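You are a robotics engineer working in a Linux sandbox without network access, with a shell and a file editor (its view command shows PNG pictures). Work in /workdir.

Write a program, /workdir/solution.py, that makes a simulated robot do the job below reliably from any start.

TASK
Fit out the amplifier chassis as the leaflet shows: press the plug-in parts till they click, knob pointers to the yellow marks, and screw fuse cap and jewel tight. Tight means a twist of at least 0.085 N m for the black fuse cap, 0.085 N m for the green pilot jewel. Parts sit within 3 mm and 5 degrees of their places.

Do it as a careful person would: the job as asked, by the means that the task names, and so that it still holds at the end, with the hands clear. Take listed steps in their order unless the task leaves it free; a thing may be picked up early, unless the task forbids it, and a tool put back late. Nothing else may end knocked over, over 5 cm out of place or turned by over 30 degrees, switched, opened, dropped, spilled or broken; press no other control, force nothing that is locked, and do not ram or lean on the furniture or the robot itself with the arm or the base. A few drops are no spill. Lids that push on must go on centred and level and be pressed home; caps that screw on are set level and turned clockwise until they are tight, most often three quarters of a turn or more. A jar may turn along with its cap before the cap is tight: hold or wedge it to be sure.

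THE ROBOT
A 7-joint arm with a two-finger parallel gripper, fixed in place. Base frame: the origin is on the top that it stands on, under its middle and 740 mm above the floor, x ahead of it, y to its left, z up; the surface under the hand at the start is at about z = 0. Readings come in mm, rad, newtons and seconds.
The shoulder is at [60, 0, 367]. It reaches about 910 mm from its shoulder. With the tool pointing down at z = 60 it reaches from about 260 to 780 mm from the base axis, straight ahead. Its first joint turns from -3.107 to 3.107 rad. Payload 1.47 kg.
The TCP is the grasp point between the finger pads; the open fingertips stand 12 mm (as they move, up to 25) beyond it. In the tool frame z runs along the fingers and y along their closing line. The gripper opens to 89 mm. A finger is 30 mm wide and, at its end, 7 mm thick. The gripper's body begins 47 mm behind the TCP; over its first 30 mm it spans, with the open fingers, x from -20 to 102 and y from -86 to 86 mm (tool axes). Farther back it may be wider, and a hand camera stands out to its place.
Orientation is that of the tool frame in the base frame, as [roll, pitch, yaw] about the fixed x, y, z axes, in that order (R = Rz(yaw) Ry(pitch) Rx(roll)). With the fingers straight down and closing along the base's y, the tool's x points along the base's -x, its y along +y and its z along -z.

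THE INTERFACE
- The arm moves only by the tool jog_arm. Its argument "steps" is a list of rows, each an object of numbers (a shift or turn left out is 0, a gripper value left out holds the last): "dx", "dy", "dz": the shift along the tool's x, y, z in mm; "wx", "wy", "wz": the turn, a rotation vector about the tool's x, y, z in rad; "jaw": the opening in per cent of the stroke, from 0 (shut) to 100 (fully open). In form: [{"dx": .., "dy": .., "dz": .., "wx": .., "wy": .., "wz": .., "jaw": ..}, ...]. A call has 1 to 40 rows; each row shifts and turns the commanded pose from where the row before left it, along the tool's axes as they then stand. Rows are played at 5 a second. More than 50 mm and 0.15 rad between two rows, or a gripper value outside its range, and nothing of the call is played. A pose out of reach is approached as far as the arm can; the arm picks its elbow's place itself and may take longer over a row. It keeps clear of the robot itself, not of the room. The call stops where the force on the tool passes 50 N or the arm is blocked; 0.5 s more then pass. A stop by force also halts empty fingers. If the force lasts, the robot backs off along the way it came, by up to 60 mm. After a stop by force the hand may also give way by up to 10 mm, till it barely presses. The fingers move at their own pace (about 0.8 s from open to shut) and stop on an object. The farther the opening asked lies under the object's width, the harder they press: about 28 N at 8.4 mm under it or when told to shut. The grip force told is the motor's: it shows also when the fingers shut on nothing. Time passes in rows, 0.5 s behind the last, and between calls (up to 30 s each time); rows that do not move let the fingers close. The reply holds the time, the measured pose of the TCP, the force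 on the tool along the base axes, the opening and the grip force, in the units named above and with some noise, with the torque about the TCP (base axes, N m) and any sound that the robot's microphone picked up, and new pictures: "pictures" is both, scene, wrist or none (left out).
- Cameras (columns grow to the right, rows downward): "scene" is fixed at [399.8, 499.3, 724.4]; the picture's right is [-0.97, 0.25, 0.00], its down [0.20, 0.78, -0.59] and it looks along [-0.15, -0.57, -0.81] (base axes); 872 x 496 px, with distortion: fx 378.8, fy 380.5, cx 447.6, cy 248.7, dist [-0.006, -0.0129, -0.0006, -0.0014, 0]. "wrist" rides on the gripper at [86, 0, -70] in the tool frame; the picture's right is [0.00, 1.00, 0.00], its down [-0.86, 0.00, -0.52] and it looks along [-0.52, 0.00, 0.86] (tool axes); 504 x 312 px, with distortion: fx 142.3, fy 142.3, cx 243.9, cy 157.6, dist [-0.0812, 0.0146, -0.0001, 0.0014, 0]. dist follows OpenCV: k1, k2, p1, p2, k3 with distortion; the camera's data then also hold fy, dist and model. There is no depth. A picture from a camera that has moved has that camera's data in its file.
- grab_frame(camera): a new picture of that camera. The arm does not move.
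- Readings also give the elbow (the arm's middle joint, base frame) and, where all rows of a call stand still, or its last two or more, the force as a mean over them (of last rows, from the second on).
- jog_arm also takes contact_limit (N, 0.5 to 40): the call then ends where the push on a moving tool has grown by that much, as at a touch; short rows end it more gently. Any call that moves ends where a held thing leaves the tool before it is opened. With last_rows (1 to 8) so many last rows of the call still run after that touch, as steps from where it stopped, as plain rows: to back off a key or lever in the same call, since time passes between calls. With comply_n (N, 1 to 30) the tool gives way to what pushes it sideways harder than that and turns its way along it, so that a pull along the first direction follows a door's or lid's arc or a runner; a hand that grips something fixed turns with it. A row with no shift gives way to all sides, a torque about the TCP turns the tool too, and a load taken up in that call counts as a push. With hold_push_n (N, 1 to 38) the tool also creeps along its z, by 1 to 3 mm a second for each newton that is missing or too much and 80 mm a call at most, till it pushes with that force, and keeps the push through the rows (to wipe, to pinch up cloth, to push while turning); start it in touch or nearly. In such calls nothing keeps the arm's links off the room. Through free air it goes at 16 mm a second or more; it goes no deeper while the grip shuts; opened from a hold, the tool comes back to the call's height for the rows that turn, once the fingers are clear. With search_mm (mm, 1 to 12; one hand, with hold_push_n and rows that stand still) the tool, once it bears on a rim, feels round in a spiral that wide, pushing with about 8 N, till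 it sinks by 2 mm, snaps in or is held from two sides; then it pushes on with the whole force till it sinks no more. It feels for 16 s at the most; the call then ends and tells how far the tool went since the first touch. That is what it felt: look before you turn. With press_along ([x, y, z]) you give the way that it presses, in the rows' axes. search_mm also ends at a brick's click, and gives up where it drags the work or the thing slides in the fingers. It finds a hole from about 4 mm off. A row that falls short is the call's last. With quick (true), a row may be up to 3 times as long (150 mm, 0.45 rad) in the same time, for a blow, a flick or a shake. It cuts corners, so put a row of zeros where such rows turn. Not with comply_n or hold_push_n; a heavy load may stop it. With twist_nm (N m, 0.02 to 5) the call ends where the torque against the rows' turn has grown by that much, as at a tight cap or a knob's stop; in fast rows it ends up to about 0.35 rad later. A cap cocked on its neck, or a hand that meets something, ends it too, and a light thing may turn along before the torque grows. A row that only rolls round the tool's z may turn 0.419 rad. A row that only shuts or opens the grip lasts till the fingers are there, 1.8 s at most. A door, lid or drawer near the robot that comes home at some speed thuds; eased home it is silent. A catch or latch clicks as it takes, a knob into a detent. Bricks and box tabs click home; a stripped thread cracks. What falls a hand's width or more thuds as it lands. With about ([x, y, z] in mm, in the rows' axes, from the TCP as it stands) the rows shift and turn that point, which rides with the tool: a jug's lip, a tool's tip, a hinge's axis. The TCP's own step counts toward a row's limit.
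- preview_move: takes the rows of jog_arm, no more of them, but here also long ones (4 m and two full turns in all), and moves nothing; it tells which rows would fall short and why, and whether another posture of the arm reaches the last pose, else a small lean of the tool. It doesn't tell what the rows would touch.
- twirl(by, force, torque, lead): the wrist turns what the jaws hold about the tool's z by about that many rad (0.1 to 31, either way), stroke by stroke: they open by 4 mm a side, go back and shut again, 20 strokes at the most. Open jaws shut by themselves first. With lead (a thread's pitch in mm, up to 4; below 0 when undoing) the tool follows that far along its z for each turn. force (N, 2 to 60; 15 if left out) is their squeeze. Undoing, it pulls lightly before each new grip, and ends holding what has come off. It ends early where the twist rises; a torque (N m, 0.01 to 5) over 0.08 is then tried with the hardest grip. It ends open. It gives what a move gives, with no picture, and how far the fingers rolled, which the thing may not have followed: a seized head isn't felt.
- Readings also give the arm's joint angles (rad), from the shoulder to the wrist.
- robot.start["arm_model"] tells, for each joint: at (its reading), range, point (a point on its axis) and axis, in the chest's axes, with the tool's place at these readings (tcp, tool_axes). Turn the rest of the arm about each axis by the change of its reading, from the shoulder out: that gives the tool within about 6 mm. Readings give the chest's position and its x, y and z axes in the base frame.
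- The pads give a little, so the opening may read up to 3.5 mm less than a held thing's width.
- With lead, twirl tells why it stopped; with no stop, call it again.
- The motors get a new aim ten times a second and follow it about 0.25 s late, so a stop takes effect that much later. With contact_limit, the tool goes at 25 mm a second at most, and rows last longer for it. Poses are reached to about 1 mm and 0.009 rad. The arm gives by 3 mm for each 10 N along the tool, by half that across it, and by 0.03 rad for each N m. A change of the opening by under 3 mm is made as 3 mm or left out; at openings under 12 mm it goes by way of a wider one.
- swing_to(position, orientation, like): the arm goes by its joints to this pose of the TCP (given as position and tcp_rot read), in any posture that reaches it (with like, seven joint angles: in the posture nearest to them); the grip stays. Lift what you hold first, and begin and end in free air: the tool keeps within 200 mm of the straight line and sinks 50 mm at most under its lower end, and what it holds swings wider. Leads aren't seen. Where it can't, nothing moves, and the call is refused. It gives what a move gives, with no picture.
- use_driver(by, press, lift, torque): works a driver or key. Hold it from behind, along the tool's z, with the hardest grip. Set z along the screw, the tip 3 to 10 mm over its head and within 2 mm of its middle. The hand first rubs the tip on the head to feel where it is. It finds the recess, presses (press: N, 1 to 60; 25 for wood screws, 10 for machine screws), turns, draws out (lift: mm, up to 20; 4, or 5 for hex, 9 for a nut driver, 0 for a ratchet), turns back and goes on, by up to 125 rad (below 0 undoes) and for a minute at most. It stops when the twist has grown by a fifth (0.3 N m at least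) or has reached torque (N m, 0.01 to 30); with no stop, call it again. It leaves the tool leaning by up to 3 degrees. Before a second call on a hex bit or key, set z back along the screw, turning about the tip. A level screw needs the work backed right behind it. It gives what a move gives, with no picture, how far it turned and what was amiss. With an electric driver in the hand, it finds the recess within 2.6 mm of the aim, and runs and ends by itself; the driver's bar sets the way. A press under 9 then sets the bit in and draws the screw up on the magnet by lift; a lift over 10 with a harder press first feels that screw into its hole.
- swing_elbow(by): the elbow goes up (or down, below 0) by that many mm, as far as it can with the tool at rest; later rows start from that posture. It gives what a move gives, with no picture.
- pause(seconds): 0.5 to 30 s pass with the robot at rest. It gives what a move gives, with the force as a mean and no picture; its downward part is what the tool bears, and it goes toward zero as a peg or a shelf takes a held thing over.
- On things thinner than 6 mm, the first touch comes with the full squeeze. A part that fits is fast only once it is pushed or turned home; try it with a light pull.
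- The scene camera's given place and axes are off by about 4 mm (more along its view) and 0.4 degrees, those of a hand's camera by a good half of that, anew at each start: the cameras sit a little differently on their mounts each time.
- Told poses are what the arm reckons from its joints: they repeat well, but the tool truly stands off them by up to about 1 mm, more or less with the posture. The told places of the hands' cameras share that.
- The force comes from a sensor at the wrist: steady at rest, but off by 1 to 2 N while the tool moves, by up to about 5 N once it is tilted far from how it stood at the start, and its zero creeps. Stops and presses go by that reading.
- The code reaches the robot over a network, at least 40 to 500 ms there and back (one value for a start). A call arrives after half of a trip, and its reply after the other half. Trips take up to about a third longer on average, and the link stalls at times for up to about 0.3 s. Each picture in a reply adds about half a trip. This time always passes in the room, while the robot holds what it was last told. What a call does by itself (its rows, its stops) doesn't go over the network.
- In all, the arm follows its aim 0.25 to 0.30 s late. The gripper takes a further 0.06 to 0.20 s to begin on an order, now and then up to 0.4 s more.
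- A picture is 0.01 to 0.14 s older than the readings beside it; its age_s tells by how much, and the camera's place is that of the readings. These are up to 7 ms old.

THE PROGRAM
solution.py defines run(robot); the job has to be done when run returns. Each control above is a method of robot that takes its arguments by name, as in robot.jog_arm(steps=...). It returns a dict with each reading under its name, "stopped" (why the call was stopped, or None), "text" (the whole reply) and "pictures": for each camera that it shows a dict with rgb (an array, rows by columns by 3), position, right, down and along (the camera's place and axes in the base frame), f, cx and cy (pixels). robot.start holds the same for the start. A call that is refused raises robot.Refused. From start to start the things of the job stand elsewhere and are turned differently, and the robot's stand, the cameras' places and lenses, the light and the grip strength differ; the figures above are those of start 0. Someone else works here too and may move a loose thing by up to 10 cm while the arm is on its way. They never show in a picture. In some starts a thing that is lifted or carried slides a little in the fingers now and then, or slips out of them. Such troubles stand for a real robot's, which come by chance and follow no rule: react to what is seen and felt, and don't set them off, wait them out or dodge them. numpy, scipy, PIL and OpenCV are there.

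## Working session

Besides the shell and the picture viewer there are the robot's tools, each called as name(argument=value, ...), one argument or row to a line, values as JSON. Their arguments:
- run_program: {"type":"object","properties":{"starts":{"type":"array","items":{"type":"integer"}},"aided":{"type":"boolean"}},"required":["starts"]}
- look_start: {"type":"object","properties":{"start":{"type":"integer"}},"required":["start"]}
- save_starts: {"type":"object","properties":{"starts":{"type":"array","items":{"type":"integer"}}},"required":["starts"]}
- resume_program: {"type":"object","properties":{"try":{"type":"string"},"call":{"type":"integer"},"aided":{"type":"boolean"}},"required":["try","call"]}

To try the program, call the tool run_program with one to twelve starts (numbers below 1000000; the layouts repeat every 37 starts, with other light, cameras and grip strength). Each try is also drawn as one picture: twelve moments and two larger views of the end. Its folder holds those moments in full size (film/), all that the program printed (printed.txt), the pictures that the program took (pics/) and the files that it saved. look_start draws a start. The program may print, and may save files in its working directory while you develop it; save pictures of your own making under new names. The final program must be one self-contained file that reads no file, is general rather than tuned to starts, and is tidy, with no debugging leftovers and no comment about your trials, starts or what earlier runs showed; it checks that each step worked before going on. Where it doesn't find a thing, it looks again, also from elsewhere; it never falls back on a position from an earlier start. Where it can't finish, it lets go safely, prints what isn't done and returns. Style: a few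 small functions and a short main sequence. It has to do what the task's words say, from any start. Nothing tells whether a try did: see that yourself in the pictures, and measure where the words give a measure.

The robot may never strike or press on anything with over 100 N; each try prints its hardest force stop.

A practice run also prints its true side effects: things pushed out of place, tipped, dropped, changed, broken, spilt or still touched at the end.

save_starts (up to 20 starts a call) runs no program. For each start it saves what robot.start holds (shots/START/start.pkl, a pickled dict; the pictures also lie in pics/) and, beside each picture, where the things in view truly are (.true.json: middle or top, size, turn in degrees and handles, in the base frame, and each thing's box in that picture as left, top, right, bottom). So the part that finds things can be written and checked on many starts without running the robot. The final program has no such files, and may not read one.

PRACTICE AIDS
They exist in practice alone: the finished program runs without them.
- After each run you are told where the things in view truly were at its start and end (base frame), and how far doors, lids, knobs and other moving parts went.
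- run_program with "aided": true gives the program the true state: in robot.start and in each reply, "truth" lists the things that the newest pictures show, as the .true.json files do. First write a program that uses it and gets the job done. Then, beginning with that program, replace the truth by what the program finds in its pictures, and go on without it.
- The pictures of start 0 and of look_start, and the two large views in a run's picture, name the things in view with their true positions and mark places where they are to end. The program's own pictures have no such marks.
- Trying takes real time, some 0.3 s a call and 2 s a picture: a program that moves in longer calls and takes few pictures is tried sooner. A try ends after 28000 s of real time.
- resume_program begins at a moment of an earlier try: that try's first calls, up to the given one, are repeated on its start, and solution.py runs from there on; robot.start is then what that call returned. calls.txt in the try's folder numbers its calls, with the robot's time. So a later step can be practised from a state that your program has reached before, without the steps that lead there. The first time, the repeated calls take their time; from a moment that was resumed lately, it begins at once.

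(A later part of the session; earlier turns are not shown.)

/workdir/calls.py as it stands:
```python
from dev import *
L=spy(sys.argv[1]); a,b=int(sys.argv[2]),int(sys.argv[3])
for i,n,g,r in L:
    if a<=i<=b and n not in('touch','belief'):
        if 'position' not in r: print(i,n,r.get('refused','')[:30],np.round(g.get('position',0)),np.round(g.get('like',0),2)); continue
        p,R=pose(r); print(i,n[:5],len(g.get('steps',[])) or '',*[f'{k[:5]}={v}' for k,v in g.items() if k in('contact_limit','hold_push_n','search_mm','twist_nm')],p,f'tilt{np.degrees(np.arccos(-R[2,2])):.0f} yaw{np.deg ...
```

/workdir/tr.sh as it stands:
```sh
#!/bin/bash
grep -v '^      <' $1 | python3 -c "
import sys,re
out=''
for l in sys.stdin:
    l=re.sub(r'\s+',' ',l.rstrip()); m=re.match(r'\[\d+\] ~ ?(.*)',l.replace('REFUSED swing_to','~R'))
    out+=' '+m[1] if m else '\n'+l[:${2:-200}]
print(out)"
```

```bash
cd /workdir && export OMP_NUM_THREADS=1 OPENBLAS_NUM_THREADS=1 && ./tr.sh runs/037_start195/trace.txt 600 | tail -42 | cut -c1-520; python3 calls.py 037_195 1588 1639 | cut -c1-170
```

```text
[521] fit [screening can (-45, -2)]
[527] examine <screening can [383.5 632.5 14.4] [0.54, -0.84, 0.0] s0.63 v0.0>
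[527] take <screening can [383.5 632.5 14.4] [0.54, -0.84, 0.0] s0.63 v0.0> (lean 54 w28.8 o41 s-2.5 h27 r0.6) [388.6 624.6 31.9] tilt36
[537] put <screening can [ 85.1 551.2 32. ] up s1.00 v0.0> (lean 54 w28.8 o41 s-2.5 h27 r0.6) [102.7 551.2 41.4] tilt54 T-1.8
[550] examine <screening can [ 87.7 551.6 32. ] up s0.67 v0.0>
[550] take <screening can [ 87.7 551.6 32. ] up s0.67 v0.0> (lean -0 w28.8 o41 s0.0 h40 r1.4) [ 87.7 551.6 64.7] tilt0 insert sh0.5 T8.8 search 3 [ 1.3 -3.4 -8.8] snap
[568] fit [link plug (152, -10)]
[574] examine <link plug [257.4 -72.1 23.5] up s0.74 v0.0>
[574] take <link plug [257.4 -72.1 23.5] up s0.74 v0.0> (lean -0 w24.0 o36 s0.0 h13 r1.4) [257.4 -72.1 48.9] tilt0 insert sh0.0 T6.5 search 3 [-3.4 -0.1 -2.4] 0.2/10 -0.1/18 -0.6/22(d1.5) snap -3.3/18(d1.6)
[601] fit [fuse (152, -70)]
[609] examine <fuse [197. -70.7 21. ] up s0.30 v0.0>
[609] take <fuse [197. -70.7 21. ] up s0.30 v0.0> (lean -30 w6.4 o18 s0.0 h26 r3.4) [207.3 -77.6 51.9] tilt30 insert sh0.0 T18.5 search 3 [ -1.8 -2. -20. ] press T-1.2 -1.5/6 -1.7/13
[636] fit [fuse cap (152, -70)]
[642] examine <fuse cap [ 352.6 -248.3 10.3] [-0.34, -0.94, 0.0] s0.56 v0.0>
[642] take <fuse cap [ 352.6 -248.3 10.3] [-0.34, -0.94, 0.0] s0.56 v0.0> (lean 47 w20.6 o33 s2.5 h14 r1.7) [ 346.9 -264.3 31.1] tilt43
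[651] put <fuse cap [ 371.7 -336. 14. ] up s1.00 v0.0> (lean 47 w20.6 o33 s2.5 h14 r1.7) [ 353.7 -346.4 31. ] tilt47 T-1.1
[664] examine <fuse cap [ 371.4 -336.6 14. ] up s0.44 v0.0>
[664] take <fuse cap [ 371.4 -336.6 14. ] up s0.44 v0.0> (lean -30 w20.6 o33 s-2.5 h16 r2.7) [ 363. -349.1 37.6] tilt30 insert R R sh0.0 T10.1 search 3 [-1.5 -1.4 -6.1] screw sh0.0 stroke-0.70 tilt22 F5 F1 STOP tighten 3 4 2 3 4 4 3 6 4 3 3 2 4 2 3 1 5 5 0 4 4 3 5 1 3 3 4 3 -0 3 3 F0 STOP tighten -0 2 1 3 -0 -0 3 0 3 2 F2 F6 F0 STOP tighten 1 2 0 2 3 0 2 2 0 -1 F3 F7 F5 F5 F3 F0 STOP tighten -0 0 1 1 2 3 3 2 -0 1 F1 STOP tighten 3 4 3 2 2 2 2 4 1 3 3 F1 STOP tighten 5 2 5 3 3 3 3 3 0 2 3 4 4 2 3 2 1 0 F0 STOP tight
[1113] fit [pilot bulb (85, -70)]
[1119] examine <pilot bulb [ 197.4 -128.8 18. ] up s0.39 v0.0>
[1119] take <pilot bulb [ 197.4 -128.8 18. ] up s0.39 v0.0> (lean -7 w10.7 o23 s0.0 h16 r3.3) [ 199.1 -126.3 46.7] tilt7 insert sh0.3 T10.7 search 3 [ 3. -2.1 -0.1] -0.2/9 -1.2/15 -1.4/24 -1.6/25 press T2.0 1.6/8 1.7/14 snap 0.5/18
[1155] fit [jewel (85, -70)]
[1161] examine <jewel [ 196.7 -185.6 32.5] up s0.70 v0.0>
[1161] take <jewel [ 196.7 -185.6 32.5] up s0.70 v0.0> (lean -7 w24.8 o37 s0.0 h8 r1.7) [ 194. -186.9 50.7] tilt7 insert sh0.4 T4.7 screw sh0.4 stroke-1.20 tilt7 F5 F5 F5 F3 F5 F3 F3 F5 F5 F3 F5 F4 F3 F4 F5 F1 STOP tighten 8 8 9 10 11 11 12 12 12 14 T1.2
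[1286] fit [knob (-155, -70)]
[1294] examine <knob [257.5 548.3 27.5] up s0.65 v0.0>
[1294] take <knob [257.5 548.3 27.5] up s0.65 v0.0> (lean -0 w22.5 o40 s0.0 h6 r1.1) [257.5 548.3 49. ] tilt0 insert ptr-41.4 sh0.0 T1.8 align sh0.0 stroke2.00 tilt0 ptr-87.7 F3 ptr-6.4 ptr-6.5 F0 ptr0.1 ptr1.3 press T2.0 1.8/6 1.6/12 1.5/19 1.6/29 snap 0.5/34
[1348] fit [knob (-100, -70)]
[1354] examine <knob [177.8 409. 27.5] up s0.66 v0.0>
[1354] take <knob [177.8 409. 27.5] up s0.66 v0.0> (lean -0 w22.5 o40 s0.0 h6 r1.1) [177.8 409. 49. ] tilt0 insert ptr-65.0 sh0.6 T13.6 search 3 [ 0.2 -0.2 -10.9] align sh0.6 stroke2.00 tilt0 ptr-65.5 F2 ptr-2.5 ptr-4.7 F0 ptr0.8 ptr-1.6 press T2.0 1.8/5 1.6/13 1.8/18 snap 0.9/21
[1408] fit [knob (-45, -70)]
[1416] examine <knob [102. 445.1 9.5] up s0.70 v0.0>
[1416] take <knob [102. 445.1 9.5] up s0.70 v0.0> (lean -0 w22.5 o40 s0.0 h6 r1.1) [102. 445.1 31. ] tilt0 insert ptr-48.1 R R sh0.0 T13.5 search 3 [ 0. -0.6 -11.2] align sh0.6 stroke2.00 tilt0 ptr-155.6 F7 ptr-39.7 F3 ptr1.5 ptr2.1 F0 ptr-0.3 ptr0.4 press T2.1 1.9/6 1.7/12 1.7/18 snap 0.6/25
[1482] fit [knob (10, -70)]
[1532] survey [244.449, 177.054, 4.628] [-34.0, 359.0, 55.0] 1
[1539] examine <knob [216.4 629.3 12.8] [-0.95, 0.28, -0.16] s0.60 v0.0>
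[1539] take <knob [216.4 629.3 12.8] [-0.95, 0.28, -0.16] s0.60 v0.0> (lean 90 w22.5 o40 s-5.0 h21 r2.3) [202.5 633.5 30.7] tilt9
[1549] put <knob [ 78.7 472.1 9.5] up s1.00 v0.0> (lean 90 w22.5 o40 s-5.0 h21 r2.3) [ 67.5 465.6 33.7] tilt64 T-1.4
[1564] examine <knob [ 71.9 471. 9.5] up s0.71 v0.0>
[1564] take <knob [ 71.9 471. 9.5] up s0.71 v0.0> (lean -0 w22.5 o40 s0.0 h6 r1.1) [ 71.9 471. 31. ] tilt0 insert ptr-144.8 R R sh0.5 T14.7 search 3 [ 2. -1.2 -14.3] align sh0.5 stroke1.20 tilt0 ptr-59.0 F5 ptr-0.6 ptr-3.8 F1 ptr1.5 ptr-1.3 press
[1618] ## snap stopped in row 30: the force on the tool changed by as much as was asked; the commanded po [174.5 173.1 98.3] T0.9 0.7/7 0.6/16 0.4/24 0.4/32 0.3/41 0.2/48 pull sh0.4 stroke0.10 tilt0
[1639] end 65 min, cpu 146 s, rss 218 MB
1588 jog_a 1 [173.9 172.7 234.8] tilt1 yaw0 F [-0.6, 0.3, -0.4] op 40.3  
1589 swing  [190.3 184.6 250.8] tilt5 yaw-24 F [-0.5, 0.4, -0.4] op 40.3   [-0.44  1.18  2.1   2.71  2.12 -1.42 -0.38] 
1590 swing  [178.5 170.4 235.5] tilt0 yaw-30 F [-0.8, 0.5, -0.5] op 40.3   [-0.36  1.33  2.05  2.75  2.09 -1.53 -0.19] 
1591 jog_a 5 [178.4 170.2 127.1] tilt0 yaw-30 F [-0.8, 0.2, -0.4] op 40.3  
1592 grab_frame  0 0
1593 jog_a 2 [177.6 171.1 127.2] tilt0 yaw-30 F [-0.6, 0.2, -0.3] op 40.3  
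1594 jog_a 11 conta=5 [177.  170.6  84.9] tilt0 yaw-30 F [-0.4, 0.2, -0.4] op 40.3  
1595 grab_frame  0 0
1596 jog_a 8 [178.1 175.2  85.2] tilt0 yaw29 F [-0.3, 0.5, -0.4] op 40.3  
1597 jog_a 2 [177.7 175.3  84.9] tilt0 yaw29 F [-0.9, 0.4, -0.5] op 40.3  
1598 jog_a 1 [178.3 174.7  84.9] tilt0 yaw29 F [1.7, -1.7, -0.3] op 21.1  
1599 jog_a 11 twist=0.12 [178.1 169.8  85.1] tilt0 yaw-30 F [4.5, -1.9, -0.8] op 21.1  
1600 jog_a 1 [178.1 169.7  85. ] tilt0 yaw-30 F [-0.7, 0.5, -0.6] op 40.0  
1601 grab_frame  0 0
1602 jog_a 2 [175.9 170.5  99.6] tilt0 yaw-30 F [-0.6, 0.4, -0.8] op 40.0  
1603 jog_a 2 [178.  170.1 100.5] tilt0 yaw-30 F [-0.7, 0.3, -0.7] op 40.0  
1604 grab_frame  0 0
1605 jog_a 2 [177.5 170.8  84.8] tilt0 yaw-28 F [-0.6, 0.5, -0.8] op 40.0  
1606 jog_a 1 [177.4 170.6  84.9] tilt0 yaw-28 F [-0.7, 0.1, -0.3] op 21.1  
1607 jog_a 3 twist=0.12 [177.3 170.6  84.9] tilt0 yaw-30 F [-1.4, 0.0, -0.3] op 21.1  
1608 jog_a 1 [178.3 170.3  84.9] tilt0 yaw-30 F [-0.6, 0.3, -0.7] op 40.0  
1609 grab_frame  0 0
1610 jog_a 2 [177.6 170.7  99.8] tilt0 yaw-30 F [-0.7, 0.4, -0.6] op 40.0  
1611 grab_frame  0 0
1612 jog_a 6 [177.8 170.8 127. ] tilt0 yaw-30 F [-0.7, 0.5, -0.6] op 40.0  
1613 jog_a 5 [178.5 170.  235.7] tilt0 yaw-30 F [-0.7, 0.4, -0.6] op 40.0  
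1614 jog_a 1 [178.5 170.1 235.6] tilt0 yaw-30 F [-0.7, 0.3, -0.8] op 0.0  
1615 swing  [188.  231.6 279.3] tilt9 yaw-17 F [-0.5, 0.4, -0.8] op 0.0   [-0.71  0.69  2.19  2.51  2.44 -1.02 -0.92] 
1616 swing  [174.  172.9 234.7] tilt0 yaw0 F [-1.0, 0.3, -0.6] op 0.0   [-0.59  0.87  2.08  2.68  2.32 -1.14 -1.04] 
1617 jog_a 5 [174.5 173.1 139.8] tilt0 yaw-0 F [-0.5, 0.2, -0.6] op 0.0  
1618 jog_a 31 conta=2.5 [174.5 173.1  98.3] tilt0 yaw0 F [-0.9, 0.1, 0.1] op 0.0 stopped in row 30: the force on the tool changed by as much  snap
1619 jog_a 3 [174.4 173.1  98.1] tilt0 yaw0 F [1.0, 0.5, 6.6] op 0.0  
1620 jog_a 3 [174.5 173.1  98. ] tilt0 yaw0 F [0.6, -0.7, 15.2] op 0.0  
1621 jog_a 3 [174.5 173.1  97.8] tilt0 yaw0 F [2.0, -0.6, 23.7] op 0.0  
1622 jog_a 3 [174.6 173.   97.8] tilt0 yaw-0 F [4.2, -0.5, 31.2] op 0.0  
1623 jog_a 3 [174.7 173.4  97.7] tilt0 yaw-0 F [6.1, -2.0, 40.2] op 0.0  
1624 jog_a 3 [174.7 173.5  97.6] tilt0 yaw-0 F [8.3, -1.5, 47.4] op 0.0  
1625 jog_a 3 [176.7 172.  100.9] tilt0 yaw-0 F [-0.7, 0.4, -0.5] op 0.0  
1626 jog_a 8 [176.5 171.7 138.9] tilt0 yaw-0 F [-0.7, 0.4, -0.5] op 0.0  
1627 jog_a 5 [174.  173.3 235.5] tilt0 yaw-0 F [-0.6, 0.3, -0.9] op 0.0  
1628 jog_a 1 [174.1 173.3 235.4] tilt0 yaw-0 F [-0.8, 0.5, -0.7] op 40.0  
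1629 swing  [174.  173.3 235.3] tilt0 yaw-0 F [-0.8, 0.6, -0.5] op 40.0   [-0.71  0.7   2.11  2.65  2.44 -1.03 -1.21] 
1630 jog_a 5 [173.9 172.6 126.8] tilt0 yaw0 F [-0.6, 0.7, -0.6] op 40.0  
1631 grab_frame  0 0
1632 jog_a 2 [173.9 172.8 127. ] tilt0 yaw0 F [-0.8, 0.4, -0.7] op 40.0  
1633 jog_a 11 conta=5 [172.6 173.2  85.1] tilt0 yaw-0 F [-0.9, 0.5, -0.6] op 40.0  
1634 jog_a 2 [173.5 173.4  85.2] tilt0 yaw-0 F [-0.9, 0.4, -0.4] op 40.0  
1635 jog_a 1 [173.5 171.9  85.1] tilt0 yaw-0 F [-0.9, -2.3, -0.2] op 21.1  
1636 jog_a 18 conta=3 [173.5 171.8  85.1] tilt0 yaw-0 F [-1.2, -0.9, -0.6] op 21.1 stopped in row 6: the force on the tool changed by as much a 
1637 jog_a 1 [173.6 172.8  85.2] tilt0 yaw-0 F [-1.0, 0.2, -0.4] op 39.6  
1638 jog_a 8 [173.5 172.7 127.3] tilt0 yaw-0 F [-0.9, 0.8, -1.0] op 39.6  
1639 jog_a 5 [174.  172.5 234.9] tilt0 yaw-0 F [-1.0, 0.5, -0.9] op 39.6  
```

```bash
cd /workdir && ls && wc -l src/*.py && cat mk.sh && cat cfg.py && ls data | head -50
```

```text
__pycache__
aim.py
base0.py
calls.py
cam0.py
cfg.py
cfg_collect.py
cfg_flip.py
cfg_full.py
chk.py
data
dev.py
e1.py
e2.py
e3.py
e4.py
ed.py
endnet.py
ends.py
ev0.py
ev1.py
ev2.py
ev3.py
exp1.py
exp10.py
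exp11.py
exp12.py
exp2.py
exp3.py
exp4.py
exp5.py
exp6.py
exp7.py
exp8.py
exp9.py
explib.py
fix1.py
fix2.py
kin0.py
kin1.py
label.py
learn.py
lib0.py
m1.py
m2.py
m3.py
m4.py
m5.py
m6.py
mem.py
mk.sh
mock.py
moved.py
net.py
net2.py
old
pack.py
paint.py
paint2.py
pics
pl1.py
pl2.py
pl3.py
pl4.py
pl5.py
pl6.py
pl7.py
prep.py
refine.py
relabel.py
runs
sheets.py
shots
shots.py
solution.py
spy.py
src
start0
t1.py
t10.py
t11.py
t12.py
t13.py
t14.py
t15.py
t16.py
t17.py
t18.py
t19.py
t2.py
t20.py
t3.py
t4.py
t40.py
t41.py
t42.py
t43.py
t44.py
t45.py
t46.py
t47.py
t48.py
t49.py
t5.py
t50.py
t51.py
t52.py
t53.py
t54.py
t55.py
t56.py
t57.py
t58.py
t59.py
t6.py
t60.py
t61.py
t62.py
t63.py
t64.py
t65.py
t66.py
t67.py
t68.py
t7.py
t8.py
t9.py
tl.py
tools_dump.py
tools_sheet.py
tr.sh
track.py
v
   156 src/a_geom.py
   290 src/b_arm.py
   112 src/c_view.py
    83 src/d_chassis.py
    78 src/e_parts.py
   103 src/f_bench.py
   150 src/g_sight.py
   220 src/h_plan.py
   168 src/i_shop.py
   394 src/j_job.py
   335 src/z_weights.py
  2089 total
#!/bin/bash
cd /workdir; cat src/[a-z]_*.py "$@" > solution.py; python3 -m py_compile solution.py
_MINUTES=115
def _setup(job):
    fit=job.fit
    job.fit=lambda seat: fit(seat) or True
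ATTEMPTS=7
37.pkl
37_bench.pk
37_ends.pk
37_labels.pkl
37_rec.npy
37_xy.npy
38.pkl
38_bench.pk
38_ends.pk
38_labels.pkl
38_rec.npy
38_xy.npy
39.pkl
39_bench.pk
39_ends.pk
39_labels.pkl
39_rec.npy
39_xy.npy
40.pkl
40_bench.pk
40_ends.pk
40_labels.pkl
40_rec.npy
40_xy.npy
41.pkl
41_bench.pk
41_ends.pk
41_labels.pkl
41_rec.npy
41_xy.npy
42.pkl
42_bench.pk
42_ends.pk
42_labels.pkl
42_rec.npy
42_xy.npy
43.pkl
43_bench.pk
43_ends.pk
43_labels.pkl
43_rec.npy
43_xy.npy
44.pkl
44_bench.pk
44_ends.pk
44_labels.pkl
44_rec.npy
44_xy.npy
45.pkl
45_bench.pk
```

```bash
cd /workdir && cat src/j_job.py
```

```text
# ---------------------------------------------------------------- the work

TIGHT, ATTEMPTS = 0.085, 10
SILENT = CAPACITOR, CARTRIDGE


class Seat:
    """Where a part belongs, and how far its fitting has come."""

    def __init__(self, kind, socket, home, entered, push):
        self.kind, self.socket, self.home, self.entered, self.push = kind, socket, home, entered, push
        self.part, self.clicked = None, False


class Job:
    def __init__(self, robot):
        self.arm = Arm(robot)
        self.scene = Scene(self.arm)
        self.seats = [Seat(kind, socket, *heights) for kind, sockets, *heights in LEAFLET for socket in sockets]
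        self.failures, self.taken, self.way_out, self.sight, self.suspect = 0, None, None, None, None

    def whim(self):
        """A chance amount that makes the plans differ after failures."""
        return CHANCE.uniform(0, 0.7 * self.failures)

    def survey(self):
        self.arm.bumped = False
        self.scene.survey([seat.kind for seat in self.seats if not seat.part])

    def foot(self, seat):
        return self.scene.bench.chassis.at(*seat.socket, seat.home)

    # ---- taking and putting down

    def come_over(self, hold, p, R, q=None, **options):
        """Brings the hand right above a pose."""
        solids = self.scene.solids()
        q = hold.reach(self.arm, p, R, solids)[0] if q is None else q
        if q is None or not self.arm.swing(q, solids + [AIRSPACE]):
            raise Trouble("there is no free way for the arm")
        self.way_out = hold, p, R
        self.arm.go(hold.descent(p)[1], R, **options)
        self.arm.tare()

    def come_away(self):
        """Lifts the hand straight up, and back to where it came from."""
        arm, (hold, p, _) = self.arm, self.way_out
        top, above, _ = hold.descent(p)
        arm.ease()
        if arm.p[2] < above[2] - 3:
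            arm.go(vec(*arm.p[:2], above[2]), step=6, tolerance=20)
        arm.go(top, tolerance=np.inf)
        self.way_out = None
        if arm.p[2] < top[2] - 30:
            arm.retreat()

    def touch_down(self, p, R):
        """Lowers the hand gently until it touches. Gives how far over p that was."""
        self.arm.line(p - 4 * UP, R, step=1.5, contact_limit=2.5)
        return self.arm.p[2] - p[2]

    def take(self, part, hold, p, R):
        arm = self.arm
        arm.jaws(hold.opening)
        self.come_over(hold, p, R)
        self.sight, self.suspect = self.scene.snap(), part
        if not self.scene.shows(self.sight, part):
            raise Trouble(f"the {part.kind.name} has moved")
        arm.line(p + 18 * UP, R, step=5, rest=1, contact_limit=5)
        if not arm.reply["stopped"]:
            arm.line(p, R, step=2, contact_limit=5)
        if arm.p[2] > p[2] + 2.5:
            raise Trouble(f"the fingers met something at the {part.kind.name}")
        arm.jaws(0)
        if not max(hold.width - 9, 2.5) < arm.opening < hold.width + 4:
            raise Trouble(f"the fingers didn't get the {part.kind.name}")
        hold = Hold(**vars(hold) | {"p": hold.p + hold.R @ ((arm.p - p) @ R * (1, 0, 1))})
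        self.scene.loose.remove(part)
        self.lift(part, hold, arm.p, R)

    def lift(self, part, hold, p, R):
        self.taken, self.arm.load, self.suspect = (part, hold, p, R), hold.load(), None
        self.come_away()

    def release(self):
        self.arm.jaws(self.way_out[0].opening)

    def let_go(self):
        self.arm.ease()
        self.taken, self.arm.load = None, NOTHING
        self.release()

    def put(self, part, hold, p, R, anyhow=False):
        """Puts the held part down, where it will rest as given."""
        self.come_over(hold, p, R, contact_limit=8)
        if self.scene.bench.level(part.middle) > part.at(0)[2] + 4 and part.axis[2] > 0.99:
            self.enter(p, R, 4)
        elif self.touch_down(p, R) > 14 and not anyhow:
            self.scene.stale = True
            raise Trouble("something is in the way on the table")
        self.let_go()
        self.scene.loose.append(part)
        self.come_away()

    def move(self, part):
        """Puts a part down in the open, upright if that is safe. Tells whether there was a way."""
        solids = self.scene.solids(part)
        spots = self.scene.bench.free_spots(part.middle, solids)
        spots = sorted(spots, key=lambda spot: self.whim())
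        plan = plan_move(self.arm, part, True, spots, solids, self.whim)
        if plan[0] > 4:
            detour = plan_move(self.arm, part, False, spots, solids, self.whim)
            plan = detour if detour[0] + 1 < plan[0] else plan
        if plan[0] == np.inf:
            return None
        _, hold, take, put, goal = plan
        self.take(part, hold, *take)
        self.put(goal, hold, *put)
        return goal

    def fetch(self, seat):
        """Takes a part for the seat from above, standing one up first if need be. One that is found in the socket
        is left there. What lies on the chassis goes first."""
        scene = self.scene
        if not any(part.kind is seat.kind for part in scene.loose):
            self.survey()
        choice = [part for part in scene.loose if part.kind is seat.kind]
        if not choice:
            raise Trouble(f"no {seat.kind.name} is to be seen")
        part = max(choice, key=lambda part: min(part.sureness, 0.3) * 4 + part.axis[2] + 2 * self.whim()
                   + 20 * (scene.bench.level(part.middle) > 30 and part.sureness > SURE))
        for _ in range(5):
            part = scene.examine(part)
            if norm(part.at(0) - self.foot(seat)) < 6:
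                scene.loose.remove(part)
                return self.seated(seat, False)
            if part.axis[2] > 0.97 and (plan := plan_fit(self.arm, part, self.foot(seat), scene.solids(part), self.whim)):
                return self.take(part, plan[0], *plan[1])
            part = self.move(part) or self.make_room(part)
        raise Trouble(f"the {seat.kind.name} won't stand up")

    def make_room(self, part):
        """Moves the nearest neighbour of a part that can't be taken."""
        gaps = [(clearance(other.balls(), part.solids(), 99), other) for other in self.scene.loose if other is not part]
        for gap, other in sorted(gaps, key=lambda pair: pair[0]):
            if gap < 70 and self.move(self.scene.examine(other)):
                return min(self.scene.loose, key=lambda known: norm(known.middle - part.middle) + 99 * (known.kind is not part.kind))
        raise Trouble(f"the hand can't get at the {part.kind.name}")

    # ---- at the sockets

    def come_to_socket(self, seat, hold, p, R, q=None):
        """Brings the hand above a pose at a socket. Gives by how much a picture from there shifts the socket."""
        self.come_over(hold, p, R, q)
        self.sight = self.scene.snap()
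        chassis, marks = fit_chassis([self.sight], self.scene.bench.chassis)
        shift = chassis.at(*seat.socket, seat.home) - self.foot(seat)
        shift *= marks > max(4, 1.5 * norm(shift))
        self.arm.go(hold.descent(p + shift)[1], R)
        return shift

    def held_sideways(self):
        """Whether something keeps the held part from moving to either side, once it is lifted off what it stands on."""
        arm = self.arm
        arm.ease()
        arm.line(arm.p + 2.2 * UP, rest=1)
        start, ends = arm.p, []
        for side in (1, -1):
            arm.line(start + 4 * side * arm.R[:, 1], step=0.6, contact_limit=3.5)
            ends.append(arm.p)
        arm.line((ends[0] + ends[1]) / 2 - 2 * UP, step=1)
        return norm(ends[0] - ends[1]) < 4.5

    def enter(self, p, R, play):
        """Lowers the held part toward p, feeling for the hole if it stops over that by more than play. Tells whether
        it went in. A part that has slid in the fingers stops higher, but its hole holds it."""
        arm, arm.clicked = self.arm, False
        for tries, offset in enumerate([0 * UP, *2.2 * heading(CHANCE.uniform(0, 7) + vec(0, 2, 1, 3) * np.pi / 2)]):
            if tries:
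                if arm.line(vec(*arm.p[:2], max(arm.p[2] + 6, p[2] + 22)), R, step=2, contact_limit=6)["stopped"]:
                    return True
                arm.go(vec(*(p + offset)[:2], arm.p[2]))
            if self.touch_down(p + offset, R) > play:
                arm.jog([{}] * 8, search_mm=3, **arm.pushing(11))
            if arm.clicked or arm.p[2] < p[2] + play and norm((arm.p - p)[:2]) < 5 or self.held_sideways():
                return True
        return False

    def bear_down(self, most, p, R):
        """Pushes harder and harder over a pose, until there is a click."""
        arm = self.arm
        for _ in range(12):
            if arm.clicked or arm.force[2] > most - 2:
                break
            arm.bear(min(arm.force[2] + 7, most), p, R)

    def turns_for(self, seat):
        """The turns about its axis in which the held part may be set in. A knob is kept off its mark,
        where it might click before it is turned true."""
        part, hold, _, R = self.taken
        if seat.kind is not KNOB:
            return turn(2, ROLLS)
        at_mark = rotvec(R @ hold.R.T)[2] + self.scene.pointer(self.sight, part.at(KNOB.length))
        return turn(2, ROLLS[np.abs(wrap(ROLLS - at_mark)) > 0.55])

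    def insert(self, seat):
        """Sets the held part into its socket, pushes it as far as the fingers can, and lets go."""
        arm, hold, axes = self.arm, self.taken[1], self.turns_for(seat)
        ways = placements(arm, hold, self.foot(seat), axes, self.scene.solids())
        if not ways:
            raise Trouble("the hand can't get at the socket")
        p, R = hold.on(self.foot(seat), axes[min(ways[:4], key=lambda i: self.whim())])
        if not self.enter(p + self.come_to_socket(seat, hold, p, R), R, seat.entered - seat.home):
            raise Trouble(f"the {seat.kind.name} doesn't enter its socket")
        self.bear_down(seat.push, arm.p, R)
        self.let_go()
        self.seated(seat, arm.clicked)
        self.come_away()

    def seated(self, seat, clicked):
        seat.part, seat.clicked = Part(seat.kind, self.foot(seat) + UP * seat.kind.length / 2), clicked
        self.scene.fitted.append(seat.part)

    def unseat(self, seat):
        self.scene.fitted.remove(seat.part)
        seat.part, seat.clicked = None, False

    def missing(self, seat):
        self.unseat(seat)
        self.scene.stale = True
        raise Trouble(f"the {seat.kind.name} is not in its socket")

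    def pull(self, seat, force):
        """Pulls at a part in its socket with this force. One that comes out is set in anew, as after trouble."""
        arm, part, stroke = self.arm, seat.part, self.come_to_turn(seat, 0.1)
        self.grip(seat, stroke)
        if arm.line(arm.p + UP * (5 + force / 2), step=0.3 + force / 40, contact_limit=force)["stopped"]:
            self.let_go()
            return self.come_away()
        self.unseat(seat)
        self.lift(part, *self.way_out)
        self.insert(seat)
        raise Trouble(f"the {seat.kind.name} didn't sit right")

    def feel_top(self, seat):
        """Sets the shut fingertips on a part in its socket. Gives the tool's pose for when it is home."""
        hold, q, p, R, _ = plan_stroke(self.arm, seat.kind, self.foot(seat), 0, self.scene.solids(seat.part), self.whim)
        height = (seat.kind.corners @ vec(1, np.tan(angle_between(R[:, 2], -UP)))).max()
        p = self.foot(seat) + UP * height - fingertip(0) * R[:, 2]
        self.arm.jaws(0)
        self.come_over(hold, p, R, q)
        if not -2.5 < self.touch_down(p, R) < seat.entered - seat.home + 1:
            self.missing(seat)
        return p, R

    def press(self, seat):
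        """Presses a part home, no harder than it takes to click. If no click is heard, a pull tells whether it is fast."""
        arm, (p, R) = self.arm, self.feel_top(seat)
        arm.clicked = False
        self.bear_down(15 if seat.kind in SILENT else min(47 + self.failures, 49), p, R)
        seat.clicked, down = arm.clicked, arm.p[2] < p[2] + 1.5
        self.come_away()
        if not (seat.clicked or down and seat.kind in SILENT):
            self.pull(seat, 3 if down else 40)

    def come_to_turn(self, seat, angle):
        """Brings the open fingers down round a part in its socket. Gives the stroke by which they can turn it:
        the tool's pose at the beginning, the centre, and as much of the angle as there is room for."""
        hold, q, p, R, angle = plan_stroke(self.arm, seat.kind, self.foot(seat), angle, self.scene.solids(seat.part), self.whim)
        self.arm.jaws(hold.opening)
        shift = self.come_to_socket(seat, hold, p, R, q)
        self.arm.line(p + shift, R, step=4, contact_limit=5)
        if norm(self.arm.p - p - shift) > 3:
            raise Trouble(f"the fingers met something at the {seat.kind.name}")
        return SimpleNamespace(p=p + shift, R=R, centre=self.foot(seat) + shift, angle=angle)

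    def grip(self, seat, stroke, turned=0.0):
        """Turns the open fingers so far into a stroke and takes hold of the part in its socket."""
        arm, spin = self.arm, turn(2, turned)
        if abs(back := rotvec(spin @ stroke.R @ arm.R.T)[2]) > 0.1:
            arm.roll(back, stroke.centre, 0.14)
        arm.go(stroke.centre + spin @ (stroke.p - stroke.centre), spin @ stroke.R)
        arm.tare()
        arm.jaws(0)
        if abs(arm.opening - self.way_out[0].width) > 4:
            self.missing(seat)

    def tighten(self, stroke):
        """Turns the held cap on by small steps. Tells whether it came to resist with more than the twist asked for."""
        twists = [0, 0]
        for step in range(int(min(abs(stroke.angle), 0.8) / 0.02)):
            self.arm.roll(-0.02, stroke.centre, 0.02, rest=2)
            twists.append(self.arm.twist(stroke.centre))
            if np.mean(twists[-3:]) > TIGHT + 0.04:
                return True
            if step > 8 and np.mean(twists[-8:]) < 0.025:
                break
        return False

    def screw(self, seat):
        """Screws a cap on, stroke by stroke, until it is tight, and checks that it is down."""
        arm, stroke, tight, turned = self.arm, self.come_to_turn(seat, -2.0), False, 0
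        while not tight and turned < 11 * np.pi:
            self.grip(seat, stroke)
            resists = arm.roll(stroke.angle, stroke.centre, 0.08, twist_nm=0.07, **arm.pushing(4))["stopped"]
            turned += max(norm(rotvec(arm.R @ stroke.R.T)), 0.3)
            if resists:
                self.release()
                self.grip(seat, stroke)
                tight = self.tighten(stroke)
            self.release()
        self.come_away()
        p, _ = self.feel_top(seat)
        down = arm.p[2] < p[2] + 3
        self.come_away()
        if not (tight and down):
            self.pull(seat, 8)
            raise Trouble(f"the {seat.kind.name} isn't screwed down")

    def read_knob(self, stroke):
        """The angle that a knob between the open fingers is short of its mark, as seen from two heights."""
        top = stroke.centre + UP * (KNOB.length + 1.5)
        angle = self.scene.pointer(self.scene.snap(), top)
        if abs(angle) > 0.15:
            return angle
        self.arm.go(self.arm.p + 15 * UP)
        return angle + wrap(self.scene.pointer(self.scene.snap(), top) - angle) / 2

    def align(self, seat):
        """Turns a knob until its pointer is at the mark. One that has clicked doesn't turn, so it may have to come off."""
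        arm, stroke = self.arm, self.come_to_turn(seat, 2.0)
        arm.clicked = seat.clicked
        for _ in range(6 + int(4 / stroke.angle)):
            angle, seat.clicked = self.read_knob(stroke), arm.clicked
            if abs(angle) < np.radians(3.5 if seat.clicked else 1.5):
                return self.come_away()
            if seat.clicked:
                break
            angle, turned = np.clip(angle, -stroke.angle, stroke.angle), rotvec(arm.R @ stroke.R.T)[2]
            self.grip(seat, stroke, np.clip(turned, max(-angle, 0), stroke.angle - max(angle, 0)))
            arm.roll(angle, stroke.centre, 0.12, rest=2, twist_nm=0.12)
            self.release()
        self.come_away()
        self.pull(seat, 40)
        raise Trouble("the knob is stuck off its mark")

    # ---- the steps

    def recover(self):
        """After trouble: gets the hand clear and empty, putting a held part back where it was."""
        arm = self.arm
        arm.ease()
        if self.taken and arm.jog([{}] * 3)["opening"] < 2.5:
            self.taken, arm.load, self.scene.stale = None, NOTHING, True
        if self.way_out:
            if not self.taken and arm.opening > 2.5:
                self.let_go()
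            self.come_away()
        if self.taken:
            self.put(*self.taken, anyhow=True)

    def fit(self, seat):
        """One step of the leaflet, tried again after trouble. Tells whether it is done."""
        for self.failures in range(ATTEMPTS):
            try:
                self.recover()
                if self.scene.stale or self.arm.bumped or self.failures % 4 == 3:
                    self.survey()
                if self.suspect in self.scene.loose:
                    part, self.suspect = self.suspect, None
                    self.scene.examine(part)
                if not seat.part:
                    self.fetch(seat)
                if self.taken:
                    self.insert(seat)
                if seat.kind is KNOB:
                    self.align(seat)
                if not seat.clicked:
                    (self.screw if seat.kind in (FUSE_CAP, JEWEL) else self.press)(seat)
                return True
            except Trouble as trouble:
                print(f"Trouble with the {seat.kind.name}: {trouble}.")
        return False


def run(robot):
    job = Job(robot)
    left = list(itertools.dropwhile(job.fit, job.seats))
    try:
        job.recover()
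    except Trouble as trouble:
        print(f"The hand could not be cleared: {trouble}.")
    print("Not done: " + ", ".join(seat.kind.name for seat in left) if left else "The chassis is fitted out.")
```

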